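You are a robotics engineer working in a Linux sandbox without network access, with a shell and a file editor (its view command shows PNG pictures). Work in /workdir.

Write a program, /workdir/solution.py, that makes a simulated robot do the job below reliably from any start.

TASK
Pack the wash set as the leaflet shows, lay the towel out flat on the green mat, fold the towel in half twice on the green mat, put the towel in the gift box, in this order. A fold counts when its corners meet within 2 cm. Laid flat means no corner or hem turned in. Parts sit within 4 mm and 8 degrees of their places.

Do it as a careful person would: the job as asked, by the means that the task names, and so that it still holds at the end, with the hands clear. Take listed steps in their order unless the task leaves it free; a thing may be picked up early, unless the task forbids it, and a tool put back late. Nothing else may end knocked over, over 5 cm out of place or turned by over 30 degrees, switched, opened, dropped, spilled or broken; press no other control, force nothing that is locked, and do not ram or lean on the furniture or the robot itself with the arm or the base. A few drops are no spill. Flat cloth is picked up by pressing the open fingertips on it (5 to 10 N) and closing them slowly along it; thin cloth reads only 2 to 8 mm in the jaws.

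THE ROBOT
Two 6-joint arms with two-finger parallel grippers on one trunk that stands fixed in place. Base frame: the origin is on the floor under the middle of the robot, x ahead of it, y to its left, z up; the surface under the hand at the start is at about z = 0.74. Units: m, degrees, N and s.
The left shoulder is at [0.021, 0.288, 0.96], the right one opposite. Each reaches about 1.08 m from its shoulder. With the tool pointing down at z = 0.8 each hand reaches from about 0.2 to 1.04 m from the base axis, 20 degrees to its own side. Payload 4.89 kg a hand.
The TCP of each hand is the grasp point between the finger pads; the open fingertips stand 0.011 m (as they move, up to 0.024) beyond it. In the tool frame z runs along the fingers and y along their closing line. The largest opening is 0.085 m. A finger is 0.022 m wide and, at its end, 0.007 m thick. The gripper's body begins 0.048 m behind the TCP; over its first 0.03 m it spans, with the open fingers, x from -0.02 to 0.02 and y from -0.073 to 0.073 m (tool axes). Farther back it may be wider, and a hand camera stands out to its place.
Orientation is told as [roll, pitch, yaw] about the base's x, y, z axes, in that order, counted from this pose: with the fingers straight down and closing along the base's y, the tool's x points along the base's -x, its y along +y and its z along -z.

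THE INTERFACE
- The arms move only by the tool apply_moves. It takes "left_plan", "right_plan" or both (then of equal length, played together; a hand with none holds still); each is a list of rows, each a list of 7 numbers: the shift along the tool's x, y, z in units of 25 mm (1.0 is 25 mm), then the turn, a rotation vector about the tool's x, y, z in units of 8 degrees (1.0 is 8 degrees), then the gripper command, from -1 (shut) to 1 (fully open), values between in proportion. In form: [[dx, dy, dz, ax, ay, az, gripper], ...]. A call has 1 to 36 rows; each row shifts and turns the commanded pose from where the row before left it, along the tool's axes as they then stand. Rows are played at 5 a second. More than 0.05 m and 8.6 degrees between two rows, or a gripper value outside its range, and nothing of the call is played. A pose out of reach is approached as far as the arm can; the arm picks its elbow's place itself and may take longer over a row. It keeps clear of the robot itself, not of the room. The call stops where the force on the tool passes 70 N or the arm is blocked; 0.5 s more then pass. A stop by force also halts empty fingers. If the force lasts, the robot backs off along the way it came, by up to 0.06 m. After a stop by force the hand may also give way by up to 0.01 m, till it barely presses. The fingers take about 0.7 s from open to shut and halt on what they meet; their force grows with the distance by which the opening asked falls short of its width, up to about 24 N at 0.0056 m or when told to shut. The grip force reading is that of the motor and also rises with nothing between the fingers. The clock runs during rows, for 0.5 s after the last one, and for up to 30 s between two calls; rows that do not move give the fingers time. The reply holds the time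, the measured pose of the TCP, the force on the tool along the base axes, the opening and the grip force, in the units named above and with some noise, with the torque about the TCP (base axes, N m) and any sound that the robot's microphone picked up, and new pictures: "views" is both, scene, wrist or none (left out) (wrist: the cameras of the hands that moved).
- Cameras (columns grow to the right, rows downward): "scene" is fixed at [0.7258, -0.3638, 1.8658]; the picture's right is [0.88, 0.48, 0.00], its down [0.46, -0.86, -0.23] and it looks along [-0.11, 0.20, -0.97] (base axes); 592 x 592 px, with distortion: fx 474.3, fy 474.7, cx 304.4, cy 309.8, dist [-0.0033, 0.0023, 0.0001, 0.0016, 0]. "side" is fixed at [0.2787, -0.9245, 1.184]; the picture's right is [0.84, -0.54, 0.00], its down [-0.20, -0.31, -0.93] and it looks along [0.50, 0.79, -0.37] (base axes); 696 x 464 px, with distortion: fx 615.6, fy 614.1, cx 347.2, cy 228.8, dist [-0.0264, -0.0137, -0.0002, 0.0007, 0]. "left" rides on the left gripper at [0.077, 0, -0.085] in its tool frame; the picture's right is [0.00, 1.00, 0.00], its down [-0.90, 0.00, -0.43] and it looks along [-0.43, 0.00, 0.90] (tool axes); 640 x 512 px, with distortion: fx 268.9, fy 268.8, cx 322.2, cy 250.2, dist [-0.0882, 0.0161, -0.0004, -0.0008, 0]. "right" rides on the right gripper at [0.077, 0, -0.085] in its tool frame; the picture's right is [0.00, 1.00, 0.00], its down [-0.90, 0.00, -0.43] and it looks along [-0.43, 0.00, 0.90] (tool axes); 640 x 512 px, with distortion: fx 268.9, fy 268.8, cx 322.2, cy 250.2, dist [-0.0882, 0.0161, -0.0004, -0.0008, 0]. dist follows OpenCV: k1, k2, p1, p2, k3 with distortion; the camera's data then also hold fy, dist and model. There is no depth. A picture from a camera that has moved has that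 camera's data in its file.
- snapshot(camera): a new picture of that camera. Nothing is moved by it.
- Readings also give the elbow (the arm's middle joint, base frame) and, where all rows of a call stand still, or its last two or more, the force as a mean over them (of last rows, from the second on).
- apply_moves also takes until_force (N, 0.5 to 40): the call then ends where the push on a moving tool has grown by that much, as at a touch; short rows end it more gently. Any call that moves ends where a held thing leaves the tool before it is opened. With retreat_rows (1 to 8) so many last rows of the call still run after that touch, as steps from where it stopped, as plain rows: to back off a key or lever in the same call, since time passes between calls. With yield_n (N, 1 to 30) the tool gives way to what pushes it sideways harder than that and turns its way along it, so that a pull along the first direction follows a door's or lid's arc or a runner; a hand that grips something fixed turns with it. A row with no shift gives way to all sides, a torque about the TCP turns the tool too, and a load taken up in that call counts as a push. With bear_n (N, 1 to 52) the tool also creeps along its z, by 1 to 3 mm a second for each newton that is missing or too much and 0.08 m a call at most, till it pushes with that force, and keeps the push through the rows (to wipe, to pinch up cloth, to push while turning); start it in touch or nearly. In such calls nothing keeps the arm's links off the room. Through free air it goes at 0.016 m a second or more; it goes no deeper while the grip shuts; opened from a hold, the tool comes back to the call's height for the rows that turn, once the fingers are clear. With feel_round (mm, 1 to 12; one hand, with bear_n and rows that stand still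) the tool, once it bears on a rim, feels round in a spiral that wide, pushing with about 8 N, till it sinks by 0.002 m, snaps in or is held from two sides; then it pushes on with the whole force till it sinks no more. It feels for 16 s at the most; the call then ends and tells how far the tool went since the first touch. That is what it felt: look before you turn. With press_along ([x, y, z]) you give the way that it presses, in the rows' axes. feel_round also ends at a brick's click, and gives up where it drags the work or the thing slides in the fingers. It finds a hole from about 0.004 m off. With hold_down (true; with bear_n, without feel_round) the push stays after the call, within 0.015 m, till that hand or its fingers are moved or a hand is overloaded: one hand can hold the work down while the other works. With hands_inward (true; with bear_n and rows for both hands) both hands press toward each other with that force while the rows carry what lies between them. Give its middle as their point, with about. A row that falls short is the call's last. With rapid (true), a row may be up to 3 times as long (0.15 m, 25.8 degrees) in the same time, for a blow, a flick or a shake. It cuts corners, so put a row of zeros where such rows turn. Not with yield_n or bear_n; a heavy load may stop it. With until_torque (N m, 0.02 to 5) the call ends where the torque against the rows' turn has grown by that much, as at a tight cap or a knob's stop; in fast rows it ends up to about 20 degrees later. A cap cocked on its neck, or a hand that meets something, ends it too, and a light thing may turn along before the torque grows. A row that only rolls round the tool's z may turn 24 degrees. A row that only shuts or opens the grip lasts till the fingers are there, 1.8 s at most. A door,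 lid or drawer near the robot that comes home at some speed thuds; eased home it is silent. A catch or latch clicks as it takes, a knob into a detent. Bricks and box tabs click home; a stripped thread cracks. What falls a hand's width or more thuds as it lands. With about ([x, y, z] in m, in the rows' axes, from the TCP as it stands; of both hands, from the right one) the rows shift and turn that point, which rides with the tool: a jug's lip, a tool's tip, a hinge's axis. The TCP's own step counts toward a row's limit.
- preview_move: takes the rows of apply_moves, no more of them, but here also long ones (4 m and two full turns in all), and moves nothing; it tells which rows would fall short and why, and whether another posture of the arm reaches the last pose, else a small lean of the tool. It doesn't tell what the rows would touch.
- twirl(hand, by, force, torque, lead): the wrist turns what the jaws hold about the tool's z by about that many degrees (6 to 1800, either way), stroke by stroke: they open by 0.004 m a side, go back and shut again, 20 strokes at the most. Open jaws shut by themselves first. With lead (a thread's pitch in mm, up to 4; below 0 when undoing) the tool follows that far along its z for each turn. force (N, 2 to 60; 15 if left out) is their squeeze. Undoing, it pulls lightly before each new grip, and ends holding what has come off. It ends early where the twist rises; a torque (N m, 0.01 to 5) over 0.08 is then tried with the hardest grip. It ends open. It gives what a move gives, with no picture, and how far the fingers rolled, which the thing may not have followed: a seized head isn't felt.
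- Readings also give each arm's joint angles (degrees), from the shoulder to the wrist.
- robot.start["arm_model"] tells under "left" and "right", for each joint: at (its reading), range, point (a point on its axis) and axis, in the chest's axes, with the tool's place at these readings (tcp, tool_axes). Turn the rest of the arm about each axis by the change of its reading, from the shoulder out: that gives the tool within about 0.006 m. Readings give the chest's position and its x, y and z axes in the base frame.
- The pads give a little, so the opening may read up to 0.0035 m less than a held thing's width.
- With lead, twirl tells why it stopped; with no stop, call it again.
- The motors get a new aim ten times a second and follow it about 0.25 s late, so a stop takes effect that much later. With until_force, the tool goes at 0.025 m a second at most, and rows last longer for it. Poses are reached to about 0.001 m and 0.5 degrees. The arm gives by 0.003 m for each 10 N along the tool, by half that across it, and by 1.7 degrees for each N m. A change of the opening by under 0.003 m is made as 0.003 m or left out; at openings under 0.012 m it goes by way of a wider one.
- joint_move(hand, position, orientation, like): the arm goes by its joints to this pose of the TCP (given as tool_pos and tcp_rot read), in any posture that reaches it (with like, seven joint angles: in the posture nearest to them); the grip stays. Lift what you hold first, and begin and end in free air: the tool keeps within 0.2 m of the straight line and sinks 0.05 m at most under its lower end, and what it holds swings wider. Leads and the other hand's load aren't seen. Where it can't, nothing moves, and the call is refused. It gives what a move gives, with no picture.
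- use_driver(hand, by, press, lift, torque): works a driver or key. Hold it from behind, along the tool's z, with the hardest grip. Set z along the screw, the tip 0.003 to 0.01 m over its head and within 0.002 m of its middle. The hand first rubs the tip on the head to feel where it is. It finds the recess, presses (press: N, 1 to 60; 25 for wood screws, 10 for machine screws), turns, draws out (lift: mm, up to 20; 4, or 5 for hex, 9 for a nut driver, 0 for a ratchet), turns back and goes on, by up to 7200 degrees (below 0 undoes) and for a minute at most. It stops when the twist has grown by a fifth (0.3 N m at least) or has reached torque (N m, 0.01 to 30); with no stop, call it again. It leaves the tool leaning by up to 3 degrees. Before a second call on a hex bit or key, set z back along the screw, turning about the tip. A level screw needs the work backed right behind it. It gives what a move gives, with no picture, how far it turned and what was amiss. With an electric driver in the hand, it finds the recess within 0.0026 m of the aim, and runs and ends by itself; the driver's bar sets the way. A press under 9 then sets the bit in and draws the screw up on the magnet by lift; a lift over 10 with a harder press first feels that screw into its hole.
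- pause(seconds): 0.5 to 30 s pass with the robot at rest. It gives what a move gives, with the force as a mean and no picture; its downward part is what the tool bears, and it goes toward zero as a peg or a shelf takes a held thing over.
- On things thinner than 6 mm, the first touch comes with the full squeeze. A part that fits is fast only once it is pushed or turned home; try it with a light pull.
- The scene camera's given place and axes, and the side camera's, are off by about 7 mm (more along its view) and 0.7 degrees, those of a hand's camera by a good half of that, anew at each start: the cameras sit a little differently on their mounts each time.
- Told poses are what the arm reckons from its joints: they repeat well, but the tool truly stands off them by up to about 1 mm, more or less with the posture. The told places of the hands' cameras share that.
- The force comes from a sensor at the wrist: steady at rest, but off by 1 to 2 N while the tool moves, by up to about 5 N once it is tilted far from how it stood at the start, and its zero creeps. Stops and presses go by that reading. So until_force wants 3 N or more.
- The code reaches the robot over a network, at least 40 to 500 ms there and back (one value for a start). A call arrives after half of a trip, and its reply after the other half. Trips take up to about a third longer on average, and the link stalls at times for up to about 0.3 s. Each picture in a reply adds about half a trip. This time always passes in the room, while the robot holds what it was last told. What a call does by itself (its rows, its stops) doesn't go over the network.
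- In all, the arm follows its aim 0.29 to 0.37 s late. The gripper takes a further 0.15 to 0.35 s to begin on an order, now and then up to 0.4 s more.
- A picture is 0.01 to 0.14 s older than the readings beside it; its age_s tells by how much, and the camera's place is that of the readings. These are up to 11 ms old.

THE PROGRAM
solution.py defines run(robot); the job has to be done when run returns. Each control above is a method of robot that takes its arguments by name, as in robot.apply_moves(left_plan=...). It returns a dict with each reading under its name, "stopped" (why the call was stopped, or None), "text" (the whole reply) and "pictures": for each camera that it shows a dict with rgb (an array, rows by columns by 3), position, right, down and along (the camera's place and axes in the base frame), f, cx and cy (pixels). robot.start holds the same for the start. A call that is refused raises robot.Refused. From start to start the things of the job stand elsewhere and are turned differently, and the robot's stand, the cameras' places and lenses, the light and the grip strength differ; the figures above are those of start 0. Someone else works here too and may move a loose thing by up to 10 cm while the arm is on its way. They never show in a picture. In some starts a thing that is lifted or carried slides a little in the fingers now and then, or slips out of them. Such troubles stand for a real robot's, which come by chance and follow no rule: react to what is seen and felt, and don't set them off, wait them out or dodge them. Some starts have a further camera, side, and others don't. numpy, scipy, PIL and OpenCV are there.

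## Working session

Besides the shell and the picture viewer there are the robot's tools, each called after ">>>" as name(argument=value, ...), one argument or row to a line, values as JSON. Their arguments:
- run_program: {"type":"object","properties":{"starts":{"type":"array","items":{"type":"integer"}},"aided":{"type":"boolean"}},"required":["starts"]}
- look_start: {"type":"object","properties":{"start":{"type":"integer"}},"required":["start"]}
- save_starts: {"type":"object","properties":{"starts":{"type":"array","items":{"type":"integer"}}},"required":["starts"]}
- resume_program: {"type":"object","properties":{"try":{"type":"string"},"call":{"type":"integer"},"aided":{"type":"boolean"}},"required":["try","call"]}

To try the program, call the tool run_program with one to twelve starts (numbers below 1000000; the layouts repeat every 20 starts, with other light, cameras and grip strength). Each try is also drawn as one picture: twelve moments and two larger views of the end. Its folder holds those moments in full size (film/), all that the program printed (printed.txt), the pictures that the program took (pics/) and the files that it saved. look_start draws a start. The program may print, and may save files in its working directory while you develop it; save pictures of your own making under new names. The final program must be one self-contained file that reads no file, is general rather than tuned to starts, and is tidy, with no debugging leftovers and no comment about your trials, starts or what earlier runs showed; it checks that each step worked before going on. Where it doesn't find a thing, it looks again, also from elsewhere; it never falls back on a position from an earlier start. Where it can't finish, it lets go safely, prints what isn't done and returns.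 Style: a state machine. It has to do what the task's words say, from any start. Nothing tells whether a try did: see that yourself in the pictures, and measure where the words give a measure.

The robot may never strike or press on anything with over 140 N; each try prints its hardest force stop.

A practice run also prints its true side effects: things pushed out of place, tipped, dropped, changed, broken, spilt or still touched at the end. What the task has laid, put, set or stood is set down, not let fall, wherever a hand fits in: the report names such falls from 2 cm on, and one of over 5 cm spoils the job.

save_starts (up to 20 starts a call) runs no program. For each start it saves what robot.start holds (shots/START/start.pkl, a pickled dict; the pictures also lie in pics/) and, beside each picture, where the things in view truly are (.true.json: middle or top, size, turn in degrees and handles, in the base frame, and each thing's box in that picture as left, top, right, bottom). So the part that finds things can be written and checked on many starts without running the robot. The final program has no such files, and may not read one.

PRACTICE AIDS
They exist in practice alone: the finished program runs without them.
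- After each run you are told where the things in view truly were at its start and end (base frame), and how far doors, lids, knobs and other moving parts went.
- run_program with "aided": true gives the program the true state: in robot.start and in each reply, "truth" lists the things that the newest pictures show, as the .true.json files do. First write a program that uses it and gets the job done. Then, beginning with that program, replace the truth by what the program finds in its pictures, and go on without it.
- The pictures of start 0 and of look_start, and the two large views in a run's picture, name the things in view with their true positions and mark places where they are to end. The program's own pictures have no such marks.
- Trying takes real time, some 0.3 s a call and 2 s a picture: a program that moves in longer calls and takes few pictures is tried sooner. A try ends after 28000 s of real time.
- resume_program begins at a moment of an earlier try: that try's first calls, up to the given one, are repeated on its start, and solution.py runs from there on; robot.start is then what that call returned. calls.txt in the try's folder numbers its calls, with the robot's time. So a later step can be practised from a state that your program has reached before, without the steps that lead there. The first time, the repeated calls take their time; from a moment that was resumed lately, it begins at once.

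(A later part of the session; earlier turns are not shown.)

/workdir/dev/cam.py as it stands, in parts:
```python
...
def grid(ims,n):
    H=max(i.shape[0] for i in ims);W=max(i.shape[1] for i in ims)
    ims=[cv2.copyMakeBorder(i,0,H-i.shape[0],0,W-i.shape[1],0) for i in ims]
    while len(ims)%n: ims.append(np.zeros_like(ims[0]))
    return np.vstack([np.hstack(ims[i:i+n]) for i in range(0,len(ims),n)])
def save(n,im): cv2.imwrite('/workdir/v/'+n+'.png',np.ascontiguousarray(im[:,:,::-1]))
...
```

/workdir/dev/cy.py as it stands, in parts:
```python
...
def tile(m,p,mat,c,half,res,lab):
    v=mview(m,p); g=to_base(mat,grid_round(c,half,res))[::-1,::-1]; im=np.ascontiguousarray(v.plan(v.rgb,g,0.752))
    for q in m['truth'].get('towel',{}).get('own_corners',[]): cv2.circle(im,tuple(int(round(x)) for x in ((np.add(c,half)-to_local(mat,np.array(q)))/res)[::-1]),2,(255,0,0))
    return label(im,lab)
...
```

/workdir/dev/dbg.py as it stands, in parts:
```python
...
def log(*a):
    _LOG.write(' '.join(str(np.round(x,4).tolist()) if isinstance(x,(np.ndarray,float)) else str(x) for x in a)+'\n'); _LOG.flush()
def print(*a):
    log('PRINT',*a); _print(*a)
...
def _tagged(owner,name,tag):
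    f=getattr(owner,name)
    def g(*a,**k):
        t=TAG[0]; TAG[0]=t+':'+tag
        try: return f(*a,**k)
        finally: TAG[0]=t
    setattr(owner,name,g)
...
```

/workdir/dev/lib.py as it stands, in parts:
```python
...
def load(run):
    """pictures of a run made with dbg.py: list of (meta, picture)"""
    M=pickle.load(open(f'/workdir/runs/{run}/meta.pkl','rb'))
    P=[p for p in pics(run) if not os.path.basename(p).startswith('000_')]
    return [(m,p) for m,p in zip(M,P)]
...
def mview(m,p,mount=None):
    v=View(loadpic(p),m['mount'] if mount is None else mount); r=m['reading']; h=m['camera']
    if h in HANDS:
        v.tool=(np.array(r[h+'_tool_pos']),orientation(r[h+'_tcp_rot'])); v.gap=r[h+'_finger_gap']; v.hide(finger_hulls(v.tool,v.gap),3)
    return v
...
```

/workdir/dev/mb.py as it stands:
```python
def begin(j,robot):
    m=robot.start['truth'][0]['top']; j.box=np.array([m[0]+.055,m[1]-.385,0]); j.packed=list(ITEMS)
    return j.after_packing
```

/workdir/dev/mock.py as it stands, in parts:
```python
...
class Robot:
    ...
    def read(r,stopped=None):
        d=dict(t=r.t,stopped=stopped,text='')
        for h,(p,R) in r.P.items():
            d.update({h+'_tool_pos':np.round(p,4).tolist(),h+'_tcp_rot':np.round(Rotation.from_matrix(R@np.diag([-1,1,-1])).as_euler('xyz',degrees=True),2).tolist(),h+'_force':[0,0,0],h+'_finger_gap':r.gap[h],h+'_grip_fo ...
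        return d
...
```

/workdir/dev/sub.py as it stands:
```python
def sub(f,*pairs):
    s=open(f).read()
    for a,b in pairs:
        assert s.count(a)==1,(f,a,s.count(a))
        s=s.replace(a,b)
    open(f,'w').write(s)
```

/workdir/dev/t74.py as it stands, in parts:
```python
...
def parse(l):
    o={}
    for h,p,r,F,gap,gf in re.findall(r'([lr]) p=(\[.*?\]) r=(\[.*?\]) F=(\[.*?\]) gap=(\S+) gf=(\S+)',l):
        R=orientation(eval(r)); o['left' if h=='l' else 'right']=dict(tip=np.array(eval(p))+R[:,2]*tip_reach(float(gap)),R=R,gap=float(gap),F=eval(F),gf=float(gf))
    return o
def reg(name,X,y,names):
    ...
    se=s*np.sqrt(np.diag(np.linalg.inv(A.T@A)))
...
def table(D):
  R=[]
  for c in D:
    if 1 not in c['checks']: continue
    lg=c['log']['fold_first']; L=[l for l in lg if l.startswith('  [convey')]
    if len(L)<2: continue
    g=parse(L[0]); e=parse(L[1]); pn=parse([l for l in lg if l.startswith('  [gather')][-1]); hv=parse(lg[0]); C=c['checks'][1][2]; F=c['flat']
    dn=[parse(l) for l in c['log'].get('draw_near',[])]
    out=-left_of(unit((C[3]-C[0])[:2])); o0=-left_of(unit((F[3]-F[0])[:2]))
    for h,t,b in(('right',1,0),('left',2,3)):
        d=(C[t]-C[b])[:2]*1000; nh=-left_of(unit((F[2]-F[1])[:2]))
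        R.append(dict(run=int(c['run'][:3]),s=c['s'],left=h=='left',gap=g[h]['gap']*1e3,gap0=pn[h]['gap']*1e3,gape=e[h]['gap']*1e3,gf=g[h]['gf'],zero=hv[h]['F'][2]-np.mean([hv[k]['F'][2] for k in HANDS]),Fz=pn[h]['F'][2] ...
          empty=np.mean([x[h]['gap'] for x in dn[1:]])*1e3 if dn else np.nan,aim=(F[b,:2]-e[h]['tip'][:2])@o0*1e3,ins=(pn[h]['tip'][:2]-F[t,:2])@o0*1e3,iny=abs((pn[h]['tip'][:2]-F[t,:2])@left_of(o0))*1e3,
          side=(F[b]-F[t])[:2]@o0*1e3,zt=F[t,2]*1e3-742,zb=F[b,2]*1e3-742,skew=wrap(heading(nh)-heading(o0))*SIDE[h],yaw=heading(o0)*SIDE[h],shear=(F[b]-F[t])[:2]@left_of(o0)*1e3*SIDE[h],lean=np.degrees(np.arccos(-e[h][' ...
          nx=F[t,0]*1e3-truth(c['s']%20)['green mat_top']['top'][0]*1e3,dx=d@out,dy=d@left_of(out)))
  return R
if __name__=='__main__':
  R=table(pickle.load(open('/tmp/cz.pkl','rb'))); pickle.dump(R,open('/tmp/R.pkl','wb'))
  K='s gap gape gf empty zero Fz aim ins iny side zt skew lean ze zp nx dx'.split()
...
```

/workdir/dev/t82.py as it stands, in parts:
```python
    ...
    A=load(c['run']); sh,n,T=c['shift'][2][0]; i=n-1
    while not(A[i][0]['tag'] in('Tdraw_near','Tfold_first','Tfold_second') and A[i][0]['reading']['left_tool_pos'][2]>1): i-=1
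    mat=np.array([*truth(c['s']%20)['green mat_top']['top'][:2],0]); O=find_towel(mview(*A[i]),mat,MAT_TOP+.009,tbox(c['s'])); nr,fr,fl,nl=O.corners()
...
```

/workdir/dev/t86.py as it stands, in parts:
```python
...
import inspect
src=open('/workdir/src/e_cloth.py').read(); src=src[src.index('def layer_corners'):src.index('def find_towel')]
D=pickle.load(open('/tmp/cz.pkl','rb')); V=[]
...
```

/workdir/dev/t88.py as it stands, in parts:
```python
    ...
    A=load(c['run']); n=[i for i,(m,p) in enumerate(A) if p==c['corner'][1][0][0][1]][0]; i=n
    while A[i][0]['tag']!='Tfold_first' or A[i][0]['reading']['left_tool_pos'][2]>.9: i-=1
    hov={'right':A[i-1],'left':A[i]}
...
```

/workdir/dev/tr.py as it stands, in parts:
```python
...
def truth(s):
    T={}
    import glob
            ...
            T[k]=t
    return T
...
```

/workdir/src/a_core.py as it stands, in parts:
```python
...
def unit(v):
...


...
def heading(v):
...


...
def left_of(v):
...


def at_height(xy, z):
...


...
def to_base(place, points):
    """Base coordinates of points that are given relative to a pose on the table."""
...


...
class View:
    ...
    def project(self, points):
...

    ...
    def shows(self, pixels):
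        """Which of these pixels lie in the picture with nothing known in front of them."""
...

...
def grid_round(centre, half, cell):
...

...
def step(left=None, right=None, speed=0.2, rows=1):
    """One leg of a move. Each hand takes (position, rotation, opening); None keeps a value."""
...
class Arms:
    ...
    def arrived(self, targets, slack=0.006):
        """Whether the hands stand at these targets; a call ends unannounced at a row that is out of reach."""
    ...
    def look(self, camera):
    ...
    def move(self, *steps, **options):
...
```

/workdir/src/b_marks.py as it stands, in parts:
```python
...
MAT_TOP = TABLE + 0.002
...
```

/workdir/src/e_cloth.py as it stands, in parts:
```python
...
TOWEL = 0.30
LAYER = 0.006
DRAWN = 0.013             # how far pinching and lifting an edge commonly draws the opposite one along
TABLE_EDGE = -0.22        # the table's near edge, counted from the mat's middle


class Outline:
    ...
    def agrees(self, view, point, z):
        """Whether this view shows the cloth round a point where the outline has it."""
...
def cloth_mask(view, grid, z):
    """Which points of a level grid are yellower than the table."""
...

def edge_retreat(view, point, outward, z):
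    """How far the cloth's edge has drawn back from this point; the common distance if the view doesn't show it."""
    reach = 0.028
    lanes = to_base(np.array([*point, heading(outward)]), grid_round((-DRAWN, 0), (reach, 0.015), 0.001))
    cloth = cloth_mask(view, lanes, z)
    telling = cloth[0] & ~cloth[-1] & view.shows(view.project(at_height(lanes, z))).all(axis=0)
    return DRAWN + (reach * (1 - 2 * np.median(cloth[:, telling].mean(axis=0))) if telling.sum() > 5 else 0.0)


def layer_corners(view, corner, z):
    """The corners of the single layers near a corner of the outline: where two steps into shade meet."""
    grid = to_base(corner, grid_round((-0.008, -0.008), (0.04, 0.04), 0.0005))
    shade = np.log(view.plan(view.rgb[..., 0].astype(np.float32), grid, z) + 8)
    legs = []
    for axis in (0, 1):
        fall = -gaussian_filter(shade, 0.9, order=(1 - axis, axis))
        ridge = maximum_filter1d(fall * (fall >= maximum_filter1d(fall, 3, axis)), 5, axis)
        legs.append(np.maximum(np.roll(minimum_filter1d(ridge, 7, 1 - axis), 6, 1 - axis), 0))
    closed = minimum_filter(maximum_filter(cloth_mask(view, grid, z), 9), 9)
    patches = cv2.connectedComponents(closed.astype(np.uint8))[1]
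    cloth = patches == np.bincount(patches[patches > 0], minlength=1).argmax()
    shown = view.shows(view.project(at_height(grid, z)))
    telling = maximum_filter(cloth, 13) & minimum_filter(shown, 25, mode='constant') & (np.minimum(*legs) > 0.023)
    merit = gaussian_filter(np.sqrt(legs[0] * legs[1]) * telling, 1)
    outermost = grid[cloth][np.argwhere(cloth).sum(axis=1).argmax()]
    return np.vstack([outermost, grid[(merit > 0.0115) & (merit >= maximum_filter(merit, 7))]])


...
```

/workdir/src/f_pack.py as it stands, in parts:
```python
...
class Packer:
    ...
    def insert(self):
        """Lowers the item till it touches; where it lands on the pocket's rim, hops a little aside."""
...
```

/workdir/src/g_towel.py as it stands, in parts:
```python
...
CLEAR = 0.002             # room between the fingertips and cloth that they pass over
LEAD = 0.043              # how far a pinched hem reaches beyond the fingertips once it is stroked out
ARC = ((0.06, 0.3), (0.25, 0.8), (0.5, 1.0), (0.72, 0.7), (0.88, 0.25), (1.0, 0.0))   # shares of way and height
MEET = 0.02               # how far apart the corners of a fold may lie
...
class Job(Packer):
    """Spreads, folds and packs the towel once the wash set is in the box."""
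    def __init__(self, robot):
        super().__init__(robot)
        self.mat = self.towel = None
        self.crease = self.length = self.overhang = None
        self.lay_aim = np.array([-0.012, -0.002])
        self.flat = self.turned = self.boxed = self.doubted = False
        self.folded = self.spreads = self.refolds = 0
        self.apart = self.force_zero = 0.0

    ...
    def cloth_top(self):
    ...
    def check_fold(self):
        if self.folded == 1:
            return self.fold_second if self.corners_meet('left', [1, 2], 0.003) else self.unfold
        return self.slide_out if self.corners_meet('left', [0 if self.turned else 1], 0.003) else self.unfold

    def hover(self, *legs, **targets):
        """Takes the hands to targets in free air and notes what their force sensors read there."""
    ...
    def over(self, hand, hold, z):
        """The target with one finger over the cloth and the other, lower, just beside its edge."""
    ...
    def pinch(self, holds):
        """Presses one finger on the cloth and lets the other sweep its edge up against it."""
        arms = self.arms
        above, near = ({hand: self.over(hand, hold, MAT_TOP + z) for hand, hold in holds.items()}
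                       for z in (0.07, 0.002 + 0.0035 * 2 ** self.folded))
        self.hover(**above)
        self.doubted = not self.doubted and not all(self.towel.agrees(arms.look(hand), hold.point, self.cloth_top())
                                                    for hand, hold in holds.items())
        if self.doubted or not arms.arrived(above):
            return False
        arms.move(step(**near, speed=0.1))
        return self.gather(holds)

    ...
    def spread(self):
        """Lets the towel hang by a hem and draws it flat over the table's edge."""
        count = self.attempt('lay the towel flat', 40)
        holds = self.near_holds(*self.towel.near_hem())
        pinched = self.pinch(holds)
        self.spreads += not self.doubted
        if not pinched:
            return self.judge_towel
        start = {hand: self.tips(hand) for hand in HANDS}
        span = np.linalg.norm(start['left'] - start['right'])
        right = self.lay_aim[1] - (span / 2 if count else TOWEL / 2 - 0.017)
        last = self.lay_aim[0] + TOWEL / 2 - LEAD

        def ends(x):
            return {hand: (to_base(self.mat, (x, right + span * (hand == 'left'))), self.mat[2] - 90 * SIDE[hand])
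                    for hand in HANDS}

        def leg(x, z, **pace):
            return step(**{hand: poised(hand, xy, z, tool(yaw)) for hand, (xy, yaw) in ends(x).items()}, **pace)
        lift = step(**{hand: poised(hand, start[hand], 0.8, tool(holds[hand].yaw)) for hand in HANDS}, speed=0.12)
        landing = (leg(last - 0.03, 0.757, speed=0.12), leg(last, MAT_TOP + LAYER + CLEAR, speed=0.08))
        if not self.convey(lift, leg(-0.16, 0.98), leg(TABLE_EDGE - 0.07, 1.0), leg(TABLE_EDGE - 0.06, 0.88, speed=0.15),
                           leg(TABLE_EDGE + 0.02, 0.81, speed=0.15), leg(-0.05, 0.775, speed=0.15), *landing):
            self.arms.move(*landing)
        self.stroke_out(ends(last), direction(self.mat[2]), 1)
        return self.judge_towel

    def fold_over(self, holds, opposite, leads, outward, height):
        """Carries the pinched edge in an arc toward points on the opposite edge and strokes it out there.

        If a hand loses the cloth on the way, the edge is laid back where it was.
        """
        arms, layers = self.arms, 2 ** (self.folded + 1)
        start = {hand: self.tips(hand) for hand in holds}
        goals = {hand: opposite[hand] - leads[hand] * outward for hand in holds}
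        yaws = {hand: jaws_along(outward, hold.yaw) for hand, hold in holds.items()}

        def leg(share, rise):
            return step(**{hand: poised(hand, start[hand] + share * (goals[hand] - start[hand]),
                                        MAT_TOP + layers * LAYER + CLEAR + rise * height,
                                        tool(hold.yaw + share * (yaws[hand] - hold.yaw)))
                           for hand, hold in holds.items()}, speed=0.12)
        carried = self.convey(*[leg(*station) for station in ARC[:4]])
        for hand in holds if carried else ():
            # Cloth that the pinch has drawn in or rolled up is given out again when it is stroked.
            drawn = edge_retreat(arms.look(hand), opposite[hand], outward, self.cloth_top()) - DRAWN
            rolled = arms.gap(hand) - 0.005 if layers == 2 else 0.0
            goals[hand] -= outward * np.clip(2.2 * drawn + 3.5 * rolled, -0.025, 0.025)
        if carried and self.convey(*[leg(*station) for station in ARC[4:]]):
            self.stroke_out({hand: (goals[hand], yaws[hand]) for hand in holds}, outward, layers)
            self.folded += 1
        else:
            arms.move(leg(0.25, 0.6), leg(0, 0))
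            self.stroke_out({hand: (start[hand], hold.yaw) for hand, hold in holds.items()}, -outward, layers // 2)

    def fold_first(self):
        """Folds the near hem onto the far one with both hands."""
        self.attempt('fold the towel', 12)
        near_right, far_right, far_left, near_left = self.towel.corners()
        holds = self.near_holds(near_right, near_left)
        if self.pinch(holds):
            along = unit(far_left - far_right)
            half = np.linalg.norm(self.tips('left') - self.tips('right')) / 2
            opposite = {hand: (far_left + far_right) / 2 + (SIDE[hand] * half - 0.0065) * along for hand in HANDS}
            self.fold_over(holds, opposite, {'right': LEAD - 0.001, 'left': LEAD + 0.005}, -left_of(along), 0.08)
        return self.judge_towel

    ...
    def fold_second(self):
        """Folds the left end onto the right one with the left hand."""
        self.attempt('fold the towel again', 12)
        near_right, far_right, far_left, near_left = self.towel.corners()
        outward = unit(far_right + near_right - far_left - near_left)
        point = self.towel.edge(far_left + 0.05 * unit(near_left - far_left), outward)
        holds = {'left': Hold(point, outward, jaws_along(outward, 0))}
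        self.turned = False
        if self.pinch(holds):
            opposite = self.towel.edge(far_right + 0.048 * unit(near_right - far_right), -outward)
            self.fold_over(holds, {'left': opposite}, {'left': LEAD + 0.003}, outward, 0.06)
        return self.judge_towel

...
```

View /workdir/v/a.png

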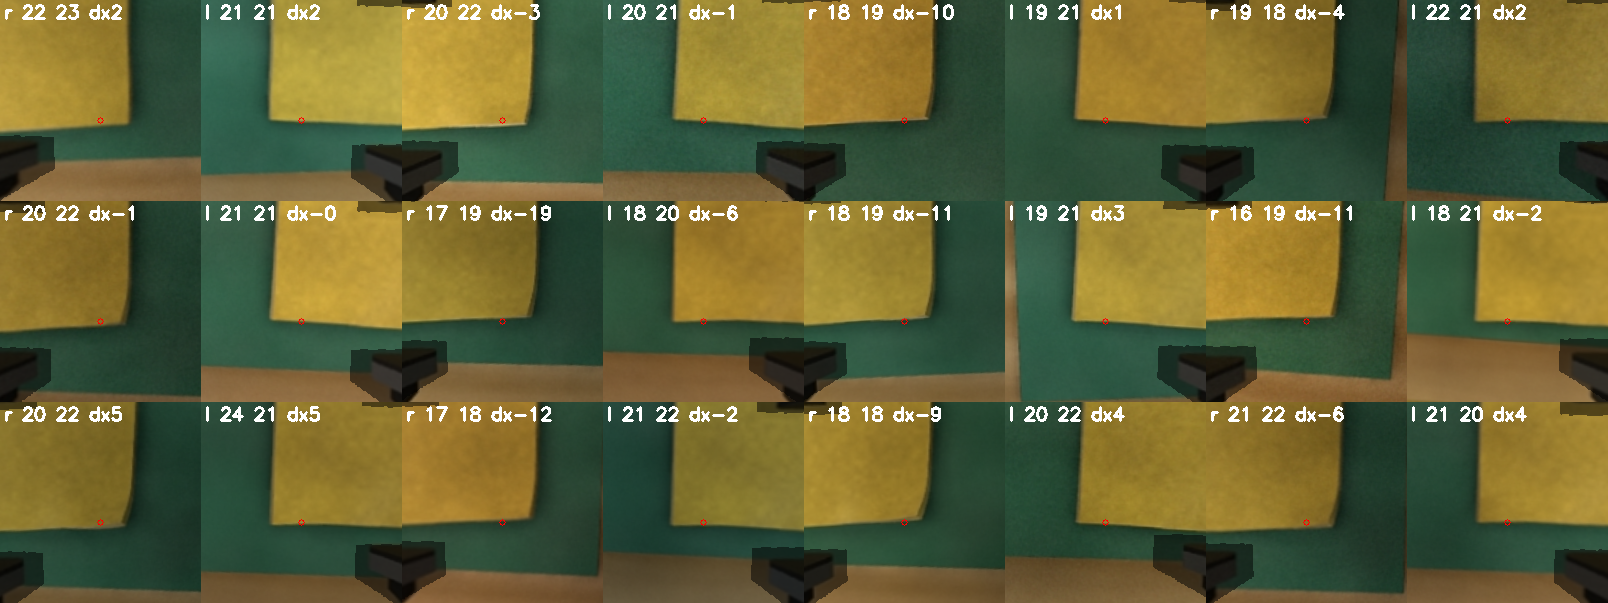

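```bash
cd /workdir/dev; cat > t89.py <<'E'
from t74 import *
import warnings; warnings.simplefilter('ignore')
def edge_offset(view, point, outward, reach, z):
    lanes = to_base(np.array([*point, heading(outward)]), grid_round((0, 0), (reach, 0.015), 0.001))
    cloth = cloth_mask(view, lanes, z)
    telling = cloth[0] & ~cloth[-1] & view.shows(view.project(at_height(lanes, z))).all(axis=0)
    return reach * (2 * np.median(cloth[:, telling].mean(axis=0)) - 1) if telling.sum() > 5 else np.nan
D=pickle.load(open('/tmp/cz.pkl','rb')); Q=[]; R=[]
for c in D:
    if 1 not in c['checks']: continue
    A=load(c['run']); n=[i for i,(m,p) in enumerate(A) if p==c['corner'][1][0][0][1]][0]; i=n
    while A[i][0]['tag']!='Tfold_first' or A[i][0]['reading']['left_tool_pos'][2]>.9: i-=1
    pn=parse([l for l in c['log']['fold_first'] if l.startswith('  [gather')][-1]); F=c['flat']; o0=-left_of(unit((F[2]-F[1])[:2]))
    R.append([edge_offset(mview(m,p),pn[m['camera']]['tip'][:2]-.0205*o0,-o0,.008,MAT_TOP+.003)*1e3 for m,p in sorted(A[i-1:i+1],key=lambda a:a[0]['camera'])])
    if 2 not in c['checks']: continue
    n=[i for i,(m,p) in enumerate(A) if p==c['corner'][2][0][0][1]][0]; i=n
    while A[i][0]['tag']!='Tfold_second' or A[i][0]['reading']['left_tool_pos'][2]>.9: i-=1
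    lg=c['log']['fold_second']; pn=parse([l for l in lg if l.startswith('  [gather')][-1])['left']; L=[parse(l)['left'] for l in lg if l.startswith('  [convey')]
    if len(L)<2: continue
    C=c['checks'][2][2][:,:2]; C1=c['checks'][1][2][:,:2]; out=unit(C1[0]-C1[3]); m,p=A[i]
    e=edge_offset(mview(m,p),pn['tip'][:2]-.0205*out,-out,.008,MAT_TOP+.009)*1e3; s=c['shift'][2]
    Q.append(dict(run=int(c['run'][:3]),e=e,sh=s[0][0] if s else np.nan,aim=(C1[0]-L[1]['tip'][:2])@out*1e3,off=((C[2]+C[3])-(C[0]+C[1]))/2@out*1e3,shear=(C[3]-C[2])[1]*1e3,gap=L[0]['gap']*1e3,Ly=(C1[2]-C1[3])[1]*1e3,Ry=(C1[1]-C1[0])[1]*1e3,Rx=(C1[1]-C1[0])[0]*1e3,Lx=(C1[2]-C1[3])[0]*1e3,offx=((C[2]+C[3])-(C[0]+C[1]))[0]/2*1e3))
R=np.array(R); print('fold1 L,R offset',np.nanmean(R,0),np.nanstd(R,0),np.isnan(R).sum(0),len(R))
Q=[q for q in Q if abs(q['off'])<25]; col=lambda *k:np.array([[float(r[x]) for x in k] for r in Q]); print('nan',np.isnan(col('e')).sum(),len(Q))
for Y,K in(('off','aim sh e'),('off','aim sh e gap Ly Ry'),('shear','e Ly gap Rx Lx')): reg(Y,col(*K.split()),col(Y)[:,0],K.split())
for k in(26,27,28): print(k,np.nanmean(col('aim','sh','off','shear','offx','Ly','Ry')[col('run')[:,0]==k],0),np.nanstd(col('off','shear','offx')[col('run')[:,0]==k],0))
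E
python3 t89.py
```

```text
fold1 L,R offset [ 0.26 -0.35] [0.94 1.58] [0 0] 113
nan 0 100
off n 61 mean -4.2 sd 4.4 -> 4.0 aim(46.4±5.0): -0.30±0.13 sh(-13.3±2.1): -1.35±0.34 e(3.0±0.8): 0.18±0.74
off n 61 mean -4.2 sd 4.4 -> 3.8 aim(46.4±5.0): -0.29±0.16 sh(-13.3±2.1): -1.21±0.34 e(3.0±0.8): 0.18±0.74 gap(7.9±1.3): -1.02±0.39 Ly(-8.9±2.8): 0.04±0.24 Ry(-3.5±2.6): -0.12±0.28
shear n 100 mean 11.2 sd 4.6 -> 3.6 e(3.0±0.8): 0.66±0.46 Ly(-8.5±2.7): 0.45±0.17 gap(8.0±1.4): -0.57±0.26 Rx(-6.0±6.0): 0.34±0.08 Lx(-2.1±5.7): -0.24±0.09
26 [ 47.89 -13.27  -4.76  11.84   0.32  -8.39  -3.  ] [4.48 4.2  5.25]
27 [42.5    nan -1.18 11.69 -1.53 -7.92 -2.69] [4.46 4.42 4.5 ]
28 [ 40.32 -13.42  -1.7    6.75   1.13 -10.83  -5.33] [3.11 4.09 4.19]
```

```bash
cd /workdir/dev; cat > t90.py <<'E'
from t74 import *
import warnings; warnings.simplefilter('ignore')
D=pickle.load(open('/tmp/cz.pkl','rb')); R=[]; tiles=[]
for c in D:
    t=table([c])
    if not t: continue
    A=load(c['run']); i=[i for i,(m,p) in enumerate(A) if p==c['corner'][1][0][0][1]][0]
    while A[i][0]['tag']!='Tfold_first': i-=1
    T=np.array(A[i][0]['truth']['towel']['own_corners'])[c['order']]; F=c['flat']; o0=-left_of(unit((F[3]-F[0])[:2])); s=c['shift'][1]
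    st=parse([l for l in c['log']['fold_first'] if l.startswith('  [stroke')][-1])
    for j,r in enumerate(t):
        r['moved']=(T-F)[3*j,:2]@o0*1e3; r['top']=(T[1+j]-F[3*j])[:2]@o0*1e3; r['tsh']=(s[j][2]-F)[3*j,:2]@o0*1e3 if s else np.nan; r['d0']=r['top']-r['moved']; r['lead']=r['top']+r['aim']; r['zc']=T[1+j,2]*1e3-742; R.append(r)
    if c['run'][:3]=='028': mat=np.array([*truth(c['s']%20)['green mat_top']['top'][:2],0]); tiles.append(tile(*A[i],mat,(0.08,0),(.13,.2),.001,f"{c['s']} R{t[0]['dx']:.0f} L{t[1]['dx']:.0f}"))
save('a',grid(tiles,4))
for run in(26,27,28):
  for left in(0,1):
    Z=[r for r in R if r['left']==left and r['run']==run and abs(r['dx'])<40]; col=lambda *k:np.array([[float(r[x]) for x in k] for r in Z]); K='aim tsh moved top lead d0 dx ze zc'.split()
    print(run,'RL'[left],' '.join(f'{k} {m:.1f}±{s:.1f}' for k,m,s in zip(K,np.nanmean(col(*K),0),np.nanstd(col(*K),0))))
for left in(0,1):
    for r in R:
        if r['run']==28 and r['left']==left: print(r['s'],' '.join(f'{k} {r[k]:.1f}' for k in K+['gap','gf']))
E
python3 t90.py
```

```text
26 R aim 51.5±6.9 tsh -14.7±4.1 moved -7.3±6.2 top -15.9±6.3 lead 35.6±6.7 d0 -8.6±5.6 dx -9.2±5.9 ze 14.5±1.1 zc 13.1±3.7
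26 L aim 50.7±5.1 tsh -15.0±3.1 moved -11.7±4.5 top -15.1±4.6 lead 35.6±4.4 d0 -3.4±4.6 dx -3.6±4.6 ze 13.9±0.5 zc 15.6±3.0
27 R aim 41.8±4.1 tsh nan±nan moved -1.9±7.0 top -4.9±7.8 lead 37.0±8.8 d0 -2.9±7.3 dx -3.2±7.4 ze 15.6±1.7 zc 13.5±4.2
27 L aim 47.5±4.0 tsh nan±nan moved -9.1±8.8 top -9.7±11.8 lead 37.8±10.2 d0 -0.6±7.3 dx -1.1±7.2 ze 14.1±0.7 zc 16.7±3.5
28 R aim 37.5±7.5 tsh -12.8±2.9 moved 2.2±7.7 top -3.4±11.5 lead 34.1±13.7 d0 -5.7±6.6 dx -6.7±6.4 ze 15.3±1.2 zc 9.7±2.2
28 L aim 47.4±5.8 tsh -16.3±2.5 moved -14.3±5.0 top -12.7±5.0 lead 34.7±2.5 d0 1.7±3.1 dx 0.7±3.0 ze 13.9±0.5 zc 19.0±0.7
118 aim 50.5 tsh -17.9 moved -7.0 top -4.9 lead 45.6 d0 2.0 dx 2.0 ze 14.5 zc 14.0 gap 6.1 gf 17.6
119 aim 44.3 tsh -12.0 moved 5.0 top 2.1 lead 46.4 d0 -2.9 dx -3.1 ze 14.8 zc 8.0 gap 7.3 gf 10.1
120 aim 38.5 tsh -14.1 moved -3.1 top -13.1 lead 25.4 d0 -10.0 dx -10.1 ze 14.8 zc 9.0 gap 3.9 gf 6.3
121 aim 32.0 tsh -12.1 moved 4.9 top 1.7 lead 33.8 d0 -3.2 dx -4.1 ze 12.8 zc 11.0 gap 4.4 gf 28.6
122 aim 32.5 tsh -9.0 moved 12.0 top 11.9 lead 44.3 d0 -0.1 dx -1.1 ze 16.9 zc 11.0 gap 4.4 gf 28.3
123 aim 37.8 tsh -11.0 moved 8.0 top -10.1 lead 27.7 d0 -18.1 dx -18.9 ze 14.1 zc 10.0 gap 6.7 gf 8.3
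124 aim 29.9 tsh -10.8 moved 1.2 top -9.4 lead 20.5 d0 -10.6 dx -11.2 ze 16.0 zc 9.0 gap 4.8 gf 4.4
125 aim 32.6 tsh -14.1 moved -3.0 top -14.5 lead 18.0 d0 -11.5 dx -11.1 ze 16.5 zc 10.0 gap 3.6 gf 37.4
127 aim 34.4 tsh -12.0 moved 19.0 top 25.0 lead 59.4 d0 6.0 dx 4.9 ze 16.5 zc 8.0 gap 4.7 gf 35.0
128 aim 29.4 tsh -8.0 moved -2.0 top -14.2 lead 15.1 d0 -12.2 dx -12.1 ze 17.0 zc 12.0 gap 6.5 gf 6.6
129 aim 35.4 tsh -15.0 moved -9.0 top -11.0 lead 24.4 d0 -2.0 dx -9.2 ze 14.5 zc 9.0 gap 3.7 gf 7.4
132 aim 53.2 tsh -17.1 moved 1.0 top -4.3 lead 48.9 d0 -5.2 dx -6.3 ze 15.0 zc 5.0 gap 6.7 gf 16.9
118 aim 44.7 tsh -15.0 moved -10.0 top -7.8 lead 36.9 d0 2.2 dx 1.9 ze 13.6 zc 19.0 gap 6.1 gf 6.1
119 aim 55.1 tsh -20.1 moved -20.1 top -20.0 lead 35.1 d0 0.1 dx -1.1 ze 14.5 zc 19.0 gap 5.3 gf 15.4
120 aim 53.9 tsh -19.8 moved -17.9 top -17.1 lead 36.8 d0 0.8 dx 0.6 ze 14.2 zc 20.0 gap 3.9 gf 41.4
121 aim 40.0 tsh -14.7 moved -8.7 top -5.3 lead 34.7 d0 3.3 dx 1.8 ze 14.0 zc 18.0 gap 4.4 gf 28.5
122 aim 44.4 tsh -15.8 moved -12.9 top -12.1 lead 32.3 d0 0.8 dx -0.2 ze 14.1 zc 19.0 gap 4.4 gf 28.5
123 aim 50.1 tsh -14.0 moved -15.0 top -18.1 lead 32.0 d0 -3.1 dx -5.7 ze 13.7 zc 19.0 gap 5.9 gf 5.6
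124 aim 39.1 tsh -14.4 moved -10.4 top -6.8 lead 32.2 d0 3.5 dx 2.7 ze 14.2 zc 20.0 gap 4.4 gf 27.7
125 aim 47.7 tsh -14.8 moved -13.8 top -15.5 lead 32.2 d0 -1.7 dx -2.1 ze 13.1 zc 18.0 gap 4.4 gf 36.6
127 aim 55.1 tsh -18.9 moved -22.9 top -15.0 lead 40.1 d0 7.9 dx 4.8 ze 13.5 zc 19.0 gap 6.0 gf 5.2
128 aim 45.4 tsh -13.9 moved -10.9 top -13.1 lead 32.3 d0 -2.2 dx -2.2 ze 15.2 zc 20.0 gap 4.7 gf 20.6
129 aim 39.5 tsh -14.0 moved -8.0 top -5.0 lead 34.4 d0 2.9 dx 4.2 ze 13.9 zc 19.0 gap 4.4 gf 38.3
132 aim 53.2 tsh -19.8 moved -21.8 top -16.2 lead 37.0 d0 5.6 dx 4.3 ze 13.4 zc 18.0 gap 4.4 gf 26.6
```

View /workdir/v/a.png

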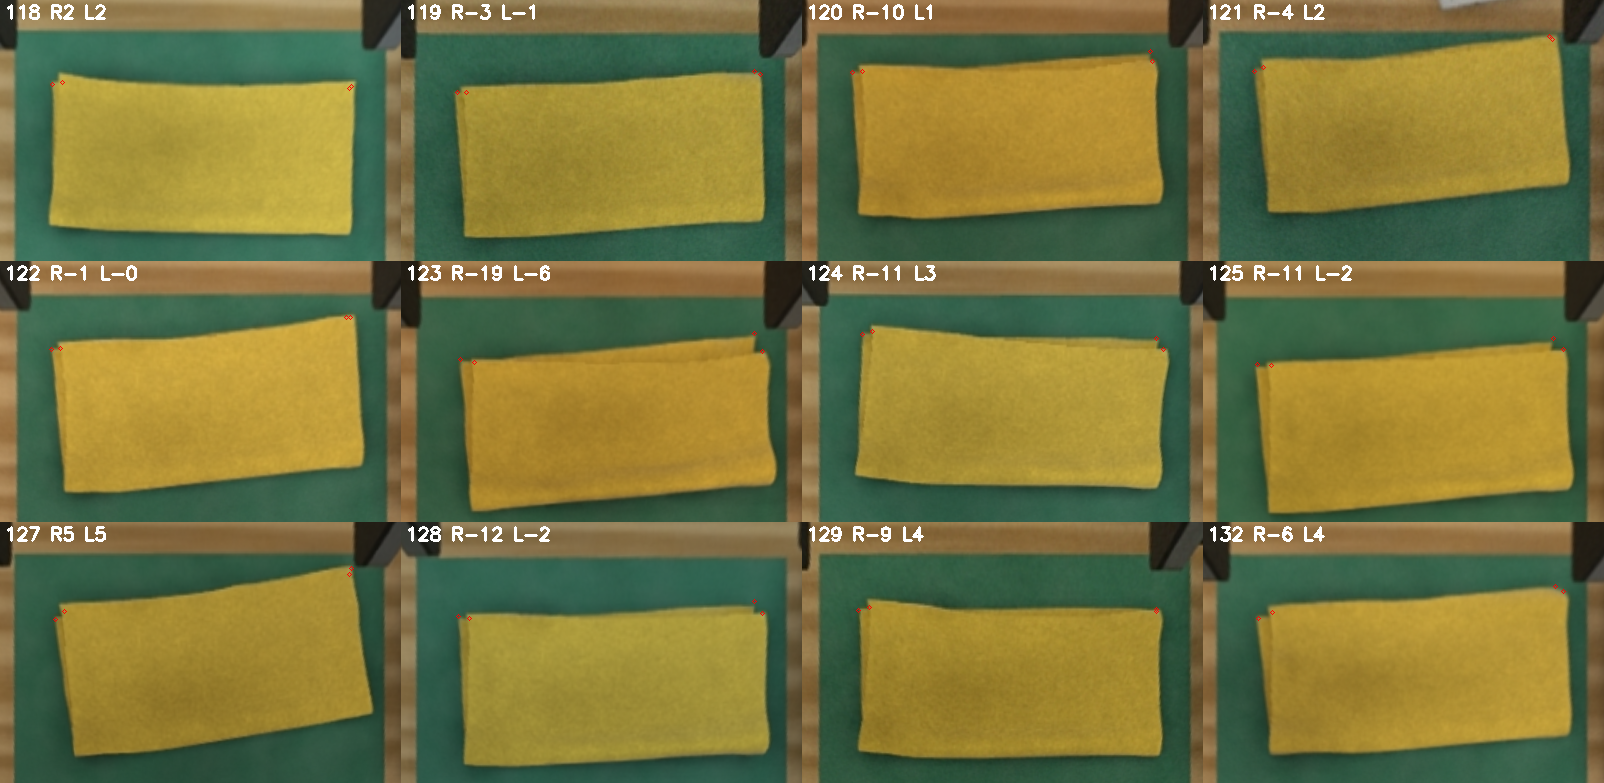

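```bash
cd /workdir/dev; python3 t88.py >/dev/null; cat > t91.py <<'E'
from t74 import *
R=pickle.load(open('/tmp/R.pkl','rb')); Z=[]
for a,b in zip(R[::2],R[1::2]):
    assert not a['left'] and b['left']
    if max(abs(a['dx']),abs(b['dx']))>40: continue
    z={'run':a['run'],'first':a['first']}
    for k in'dx dy aim sh tsh gap gf mins zt side lean ze'.split(): z[k+'M']=(a[k]+b[k])/2; z[k+'D']=a[k]-b[k]; z[k+'R']=a[k]; z[k+'L']=b[k]
    Z.append(z)
col=lambda *k:np.array([[float(r[x]) for x in k] for r in Z])
for Y,K in(('dxM','aimM tshM gapM minsM'),('dxM','aimR aimL tshR tshL gapR gapL minsR gfM'),('dxD','aimD tshD gapD minsD'),('dxD','aimD tshD gapD minsD dyM'),('dxD','dyM'),('dyM','aimD tshD gapD minsD'),
           ('dxR','aimR aimL tshR tshL gapR gapL minsR gfR'),('dxL','aimR aimL tshR tshL gapR gapL minsR'),('dxR','aimR aimL tshR tshL gapR minsR dyM leanR zeR')): reg(Y,col(*K.split()),col(Y)[:,0],K.split())
E
python3 t91.py
```

```text
dxM n 69 mean -5.8 sd 4.4 -> 3.2 aimM(49.6±5.7): -0.59±0.10 tshM(-14.8±2.3): -1.59±0.22 gapM(5.0±0.8): 1.01±0.63 minsM(20.4±1.0): 1.41±0.41
dxM n 69 mean -5.8 sd 4.4 -> 2.7 aimR(49.1±8.8): -0.12±0.08 aimL(50.1±5.4): -0.70±0.15 tshR(-14.4±3.9): -0.62±0.12 tshL(-15.2±3.0): -1.14±0.22 gapR(5.1±1.2): 0.17±0.45 gapL(4.9±0.8): 1.86±0.73 minsR(20.1±1.6): 1.01±0.26 gfM(22.5±10.1): 0.07±0.05
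dxD n 69 mean -5.9 sd 6.3 -> 5.0 aimD(-1.0±9.0): -0.16±0.14 tshD(0.8±5.2): -0.90±0.21 gapD(0.2±1.4): -0.52±0.63 minsD(-0.7±1.7): 0.84±0.36
dxD n 69 mean -5.9 sd 6.3 -> 4.1 aimD(-1.0±9.0): -0.27±0.12 tshD(0.8±5.2): -0.80±0.17 gapD(0.2±1.4): 1.02±0.59 minsD(-0.7±1.7): 0.84±0.29 dyM(-6.4±2.5): 1.35±0.25
dxD n 112 mean -4.6 sd 6.9 -> 5.1 dyM(-6.0±2.5): 1.89±0.19
dyM n 69 mean -6.4 sd 2.5 -> 2.1 aimD(-1.0±9.0): 0.08±0.06 tshD(0.8±5.2): -0.07±0.09 gapD(0.2±1.4): -1.14±0.26 minsD(-0.7±1.7): -0.01±0.15
dxR n 69 mean -8.7 sd 6.1 -> 4.3 aimR(49.1±8.8): -0.22±0.13 aimL(50.1±5.4): -0.56±0.24 tshR(-14.4±3.9): -1.04±0.20 tshL(-15.2±3.0): -0.60±0.34 gapR(5.1±1.2): 0.46±0.70 gapL(4.9±0.8): 1.83±1.08 minsR(20.1±1.6): 1.28±0.40 gfR(20.6±12.9): 0.11±0.05
dxL n 69 mean -2.9 sd 4.7 -> 2.9 aimR(49.1±8.8): -0.02±0.09 aimL(50.1±5.4): -0.86±0.16 tshR(-14.4±3.9): -0.18±0.13 tshL(-15.2±3.0): -1.74±0.23 gapR(5.1±1.2): -0.02±0.40 gapL(4.9±0.8): 1.23±0.74 minsR(20.1±1.6): 0.69±0.27
dxR n 69 mean -8.7 sd 6.1 -> 4.1 aimR(49.1±8.8): -0.27±0.11 aimL(50.1±5.4): -0.42±0.15 tshR(-14.4±3.9): -1.01±0.19 tshL(-15.2±3.0): -0.68±0.27 gapR(5.1±1.2): 0.96±0.60 minsR(20.1±1.6): 1.41±0.35 dyM(-6.4±2.5): 1.00±0.25 leanR(3.6±5.3): 0.12±0.22 zeR(14.6±1.1): 0.10±1.02
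```

```bash
cd /workdir; cat > /tmp/p.py <<'E'
import sys,re; sys.path.insert(0,'/workdir/dev')
from sub import sub
s=open('/workdir/src/e_cloth.py').read()
old=s[s.index('def edge_retreat'):s.index('def layer_corners')]
sub('/workdir/src/e_cloth.py',
("DRAWN = 0.013             # how far pinching and lifting an edge commonly draws the opposite one along\n",""),
(old,'''def edge_offset(view, point, outward, reach, z):
    """How far outward of this point the cloth's edge lies; zero if the view doesn't show it within reach."""
    lanes = to_base(np.array([*point, heading(outward)]), grid_round((0, 0), (reach, 0.015), 0.001))
    cloth = cloth_mask(view, lanes, z)
    telling = cloth[0] & ~cloth[-1] & view.shows(view.project(at_height(lanes, z))).all(axis=0)
    return reach * (2 * np.median(cloth[:, telling].mean(axis=0)) - 1) if telling.sum() > 5 else 0.0


'''))
sub('/workdir/src/g_towel.py',
("LEAD = 0.043              # how far a pinched hem reaches beyond the fingertips once it is stroked out\n",
 "DRAWN = 0.013             # how far pinching and lifting an edge commonly draws the opposite one along\nLEAD = 0.045              # how far short of that edge the fingertips stop, as the hem reaches beyond them\n"),
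("def fold_over(self, holds, opposite, leads, outward, height):","def fold_over(self, holds, opposite, outward, height):"),
("opposite[hand] - leads[hand] * outward","opposite[hand] - LEAD * outward"),
("drawn = edge_retreat(arms.look(hand), opposite[hand], outward, self.cloth_top()) - DRAWN",
 "drawn = -edge_offset(arms.look(hand), opposite[hand] - DRAWN * outward, outward, 0.028, self.cloth_top())"),
("opposite, {'right': LEAD - 0.001, 'left': LEAD + 0.005}, -left_of","opposite, -left_of"),
("{'left': opposite}, {'left': LEAD + 0.003}, outward","{'left': opposite}, outward"),
("last = self.lay_aim[0] + TOWEL / 2 - LEAD","last = self.lay_aim[0] + TOWEL / 2 - LEAD"),
("self.lay_aim = np.array([-0.012, -0.002])","self.lay_aim = np.array([-0.01, -0.002])"),
('''        above, near = ({hand: self.over(hand, hold, MAT_TOP + z) for hand, hold in holds.items()}
                       for z in (0.07, 0.002 + 0.0035 * 2 ** self.folded))
        self.hover(**above)
        self.doubted = not self.doubted and not all(self.towel.agrees(arms.look(hand), hold.point, self.cloth_top())
                                                    for hand, hold in holds.items())
        if self.doubted or not arms.arrived(above):
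            return False
        arms.move(step(**near, speed=0.1))
''','''        above = {hand: self.over(hand, hold, MAT_TOP + 0.07) for hand, hold in holds.items()}
        self.hover(**above)
        views = {hand: arms.look(hand) for hand in holds}
        self.doubted = not self.doubted and not all(self.towel.agrees(views[hand], hold.point, self.cloth_top())
                                                    for hand, hold in holds.items())
        if self.doubted or not arms.arrived(above):
            return False
        if self.flat and not self.folded:
            for hand, hold in holds.items():
                hold.point -= hold.inward * edge_offset(views[hand], hold.point, -hold.inward, 0.008, self.cloth_top())
        z = MAT_TOP + 0.002 + 0.0035 * 2 ** self.folded
        arms.move(step(**{hand: self.over(hand, hold, z) for hand, hold in holds.items()}, speed=0.1))
'''))
E
python3 /tmp/p.py; cat > dev/v9.py <<'E'
_er=edge_offset
def edge_offset(*a):
    r=_er(*a)
    if a[3]>.02: log('    edge_shift',r-DRAWN)
    else: log('    hem',r)
    return r
_tagged(Job,'fold_over','arc')
_cm3=Job.corners_meet
def _cm4(s,*a):
    s.refolds=4; return _cm3(s,*a)
Job.corners_meet=_cm4
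E
python3 dev/mk.py a-g dbg.py full.py tow.py v9.py mb.py; cd dev; timeout 500 python3 mock.py 3 | tail -3; cd ..; python3 dev/mk.py a-g dbg.py full.py tow.py v9.py
```

```text
Stopped: could not get the towel open again. Not done: lay the towel flat, fold the towel twice, put the towel in the gift box.
drag*2 check_fold*2 slide_out*7 check_overhang*6 unfold*19
t 726.6000000000012
```

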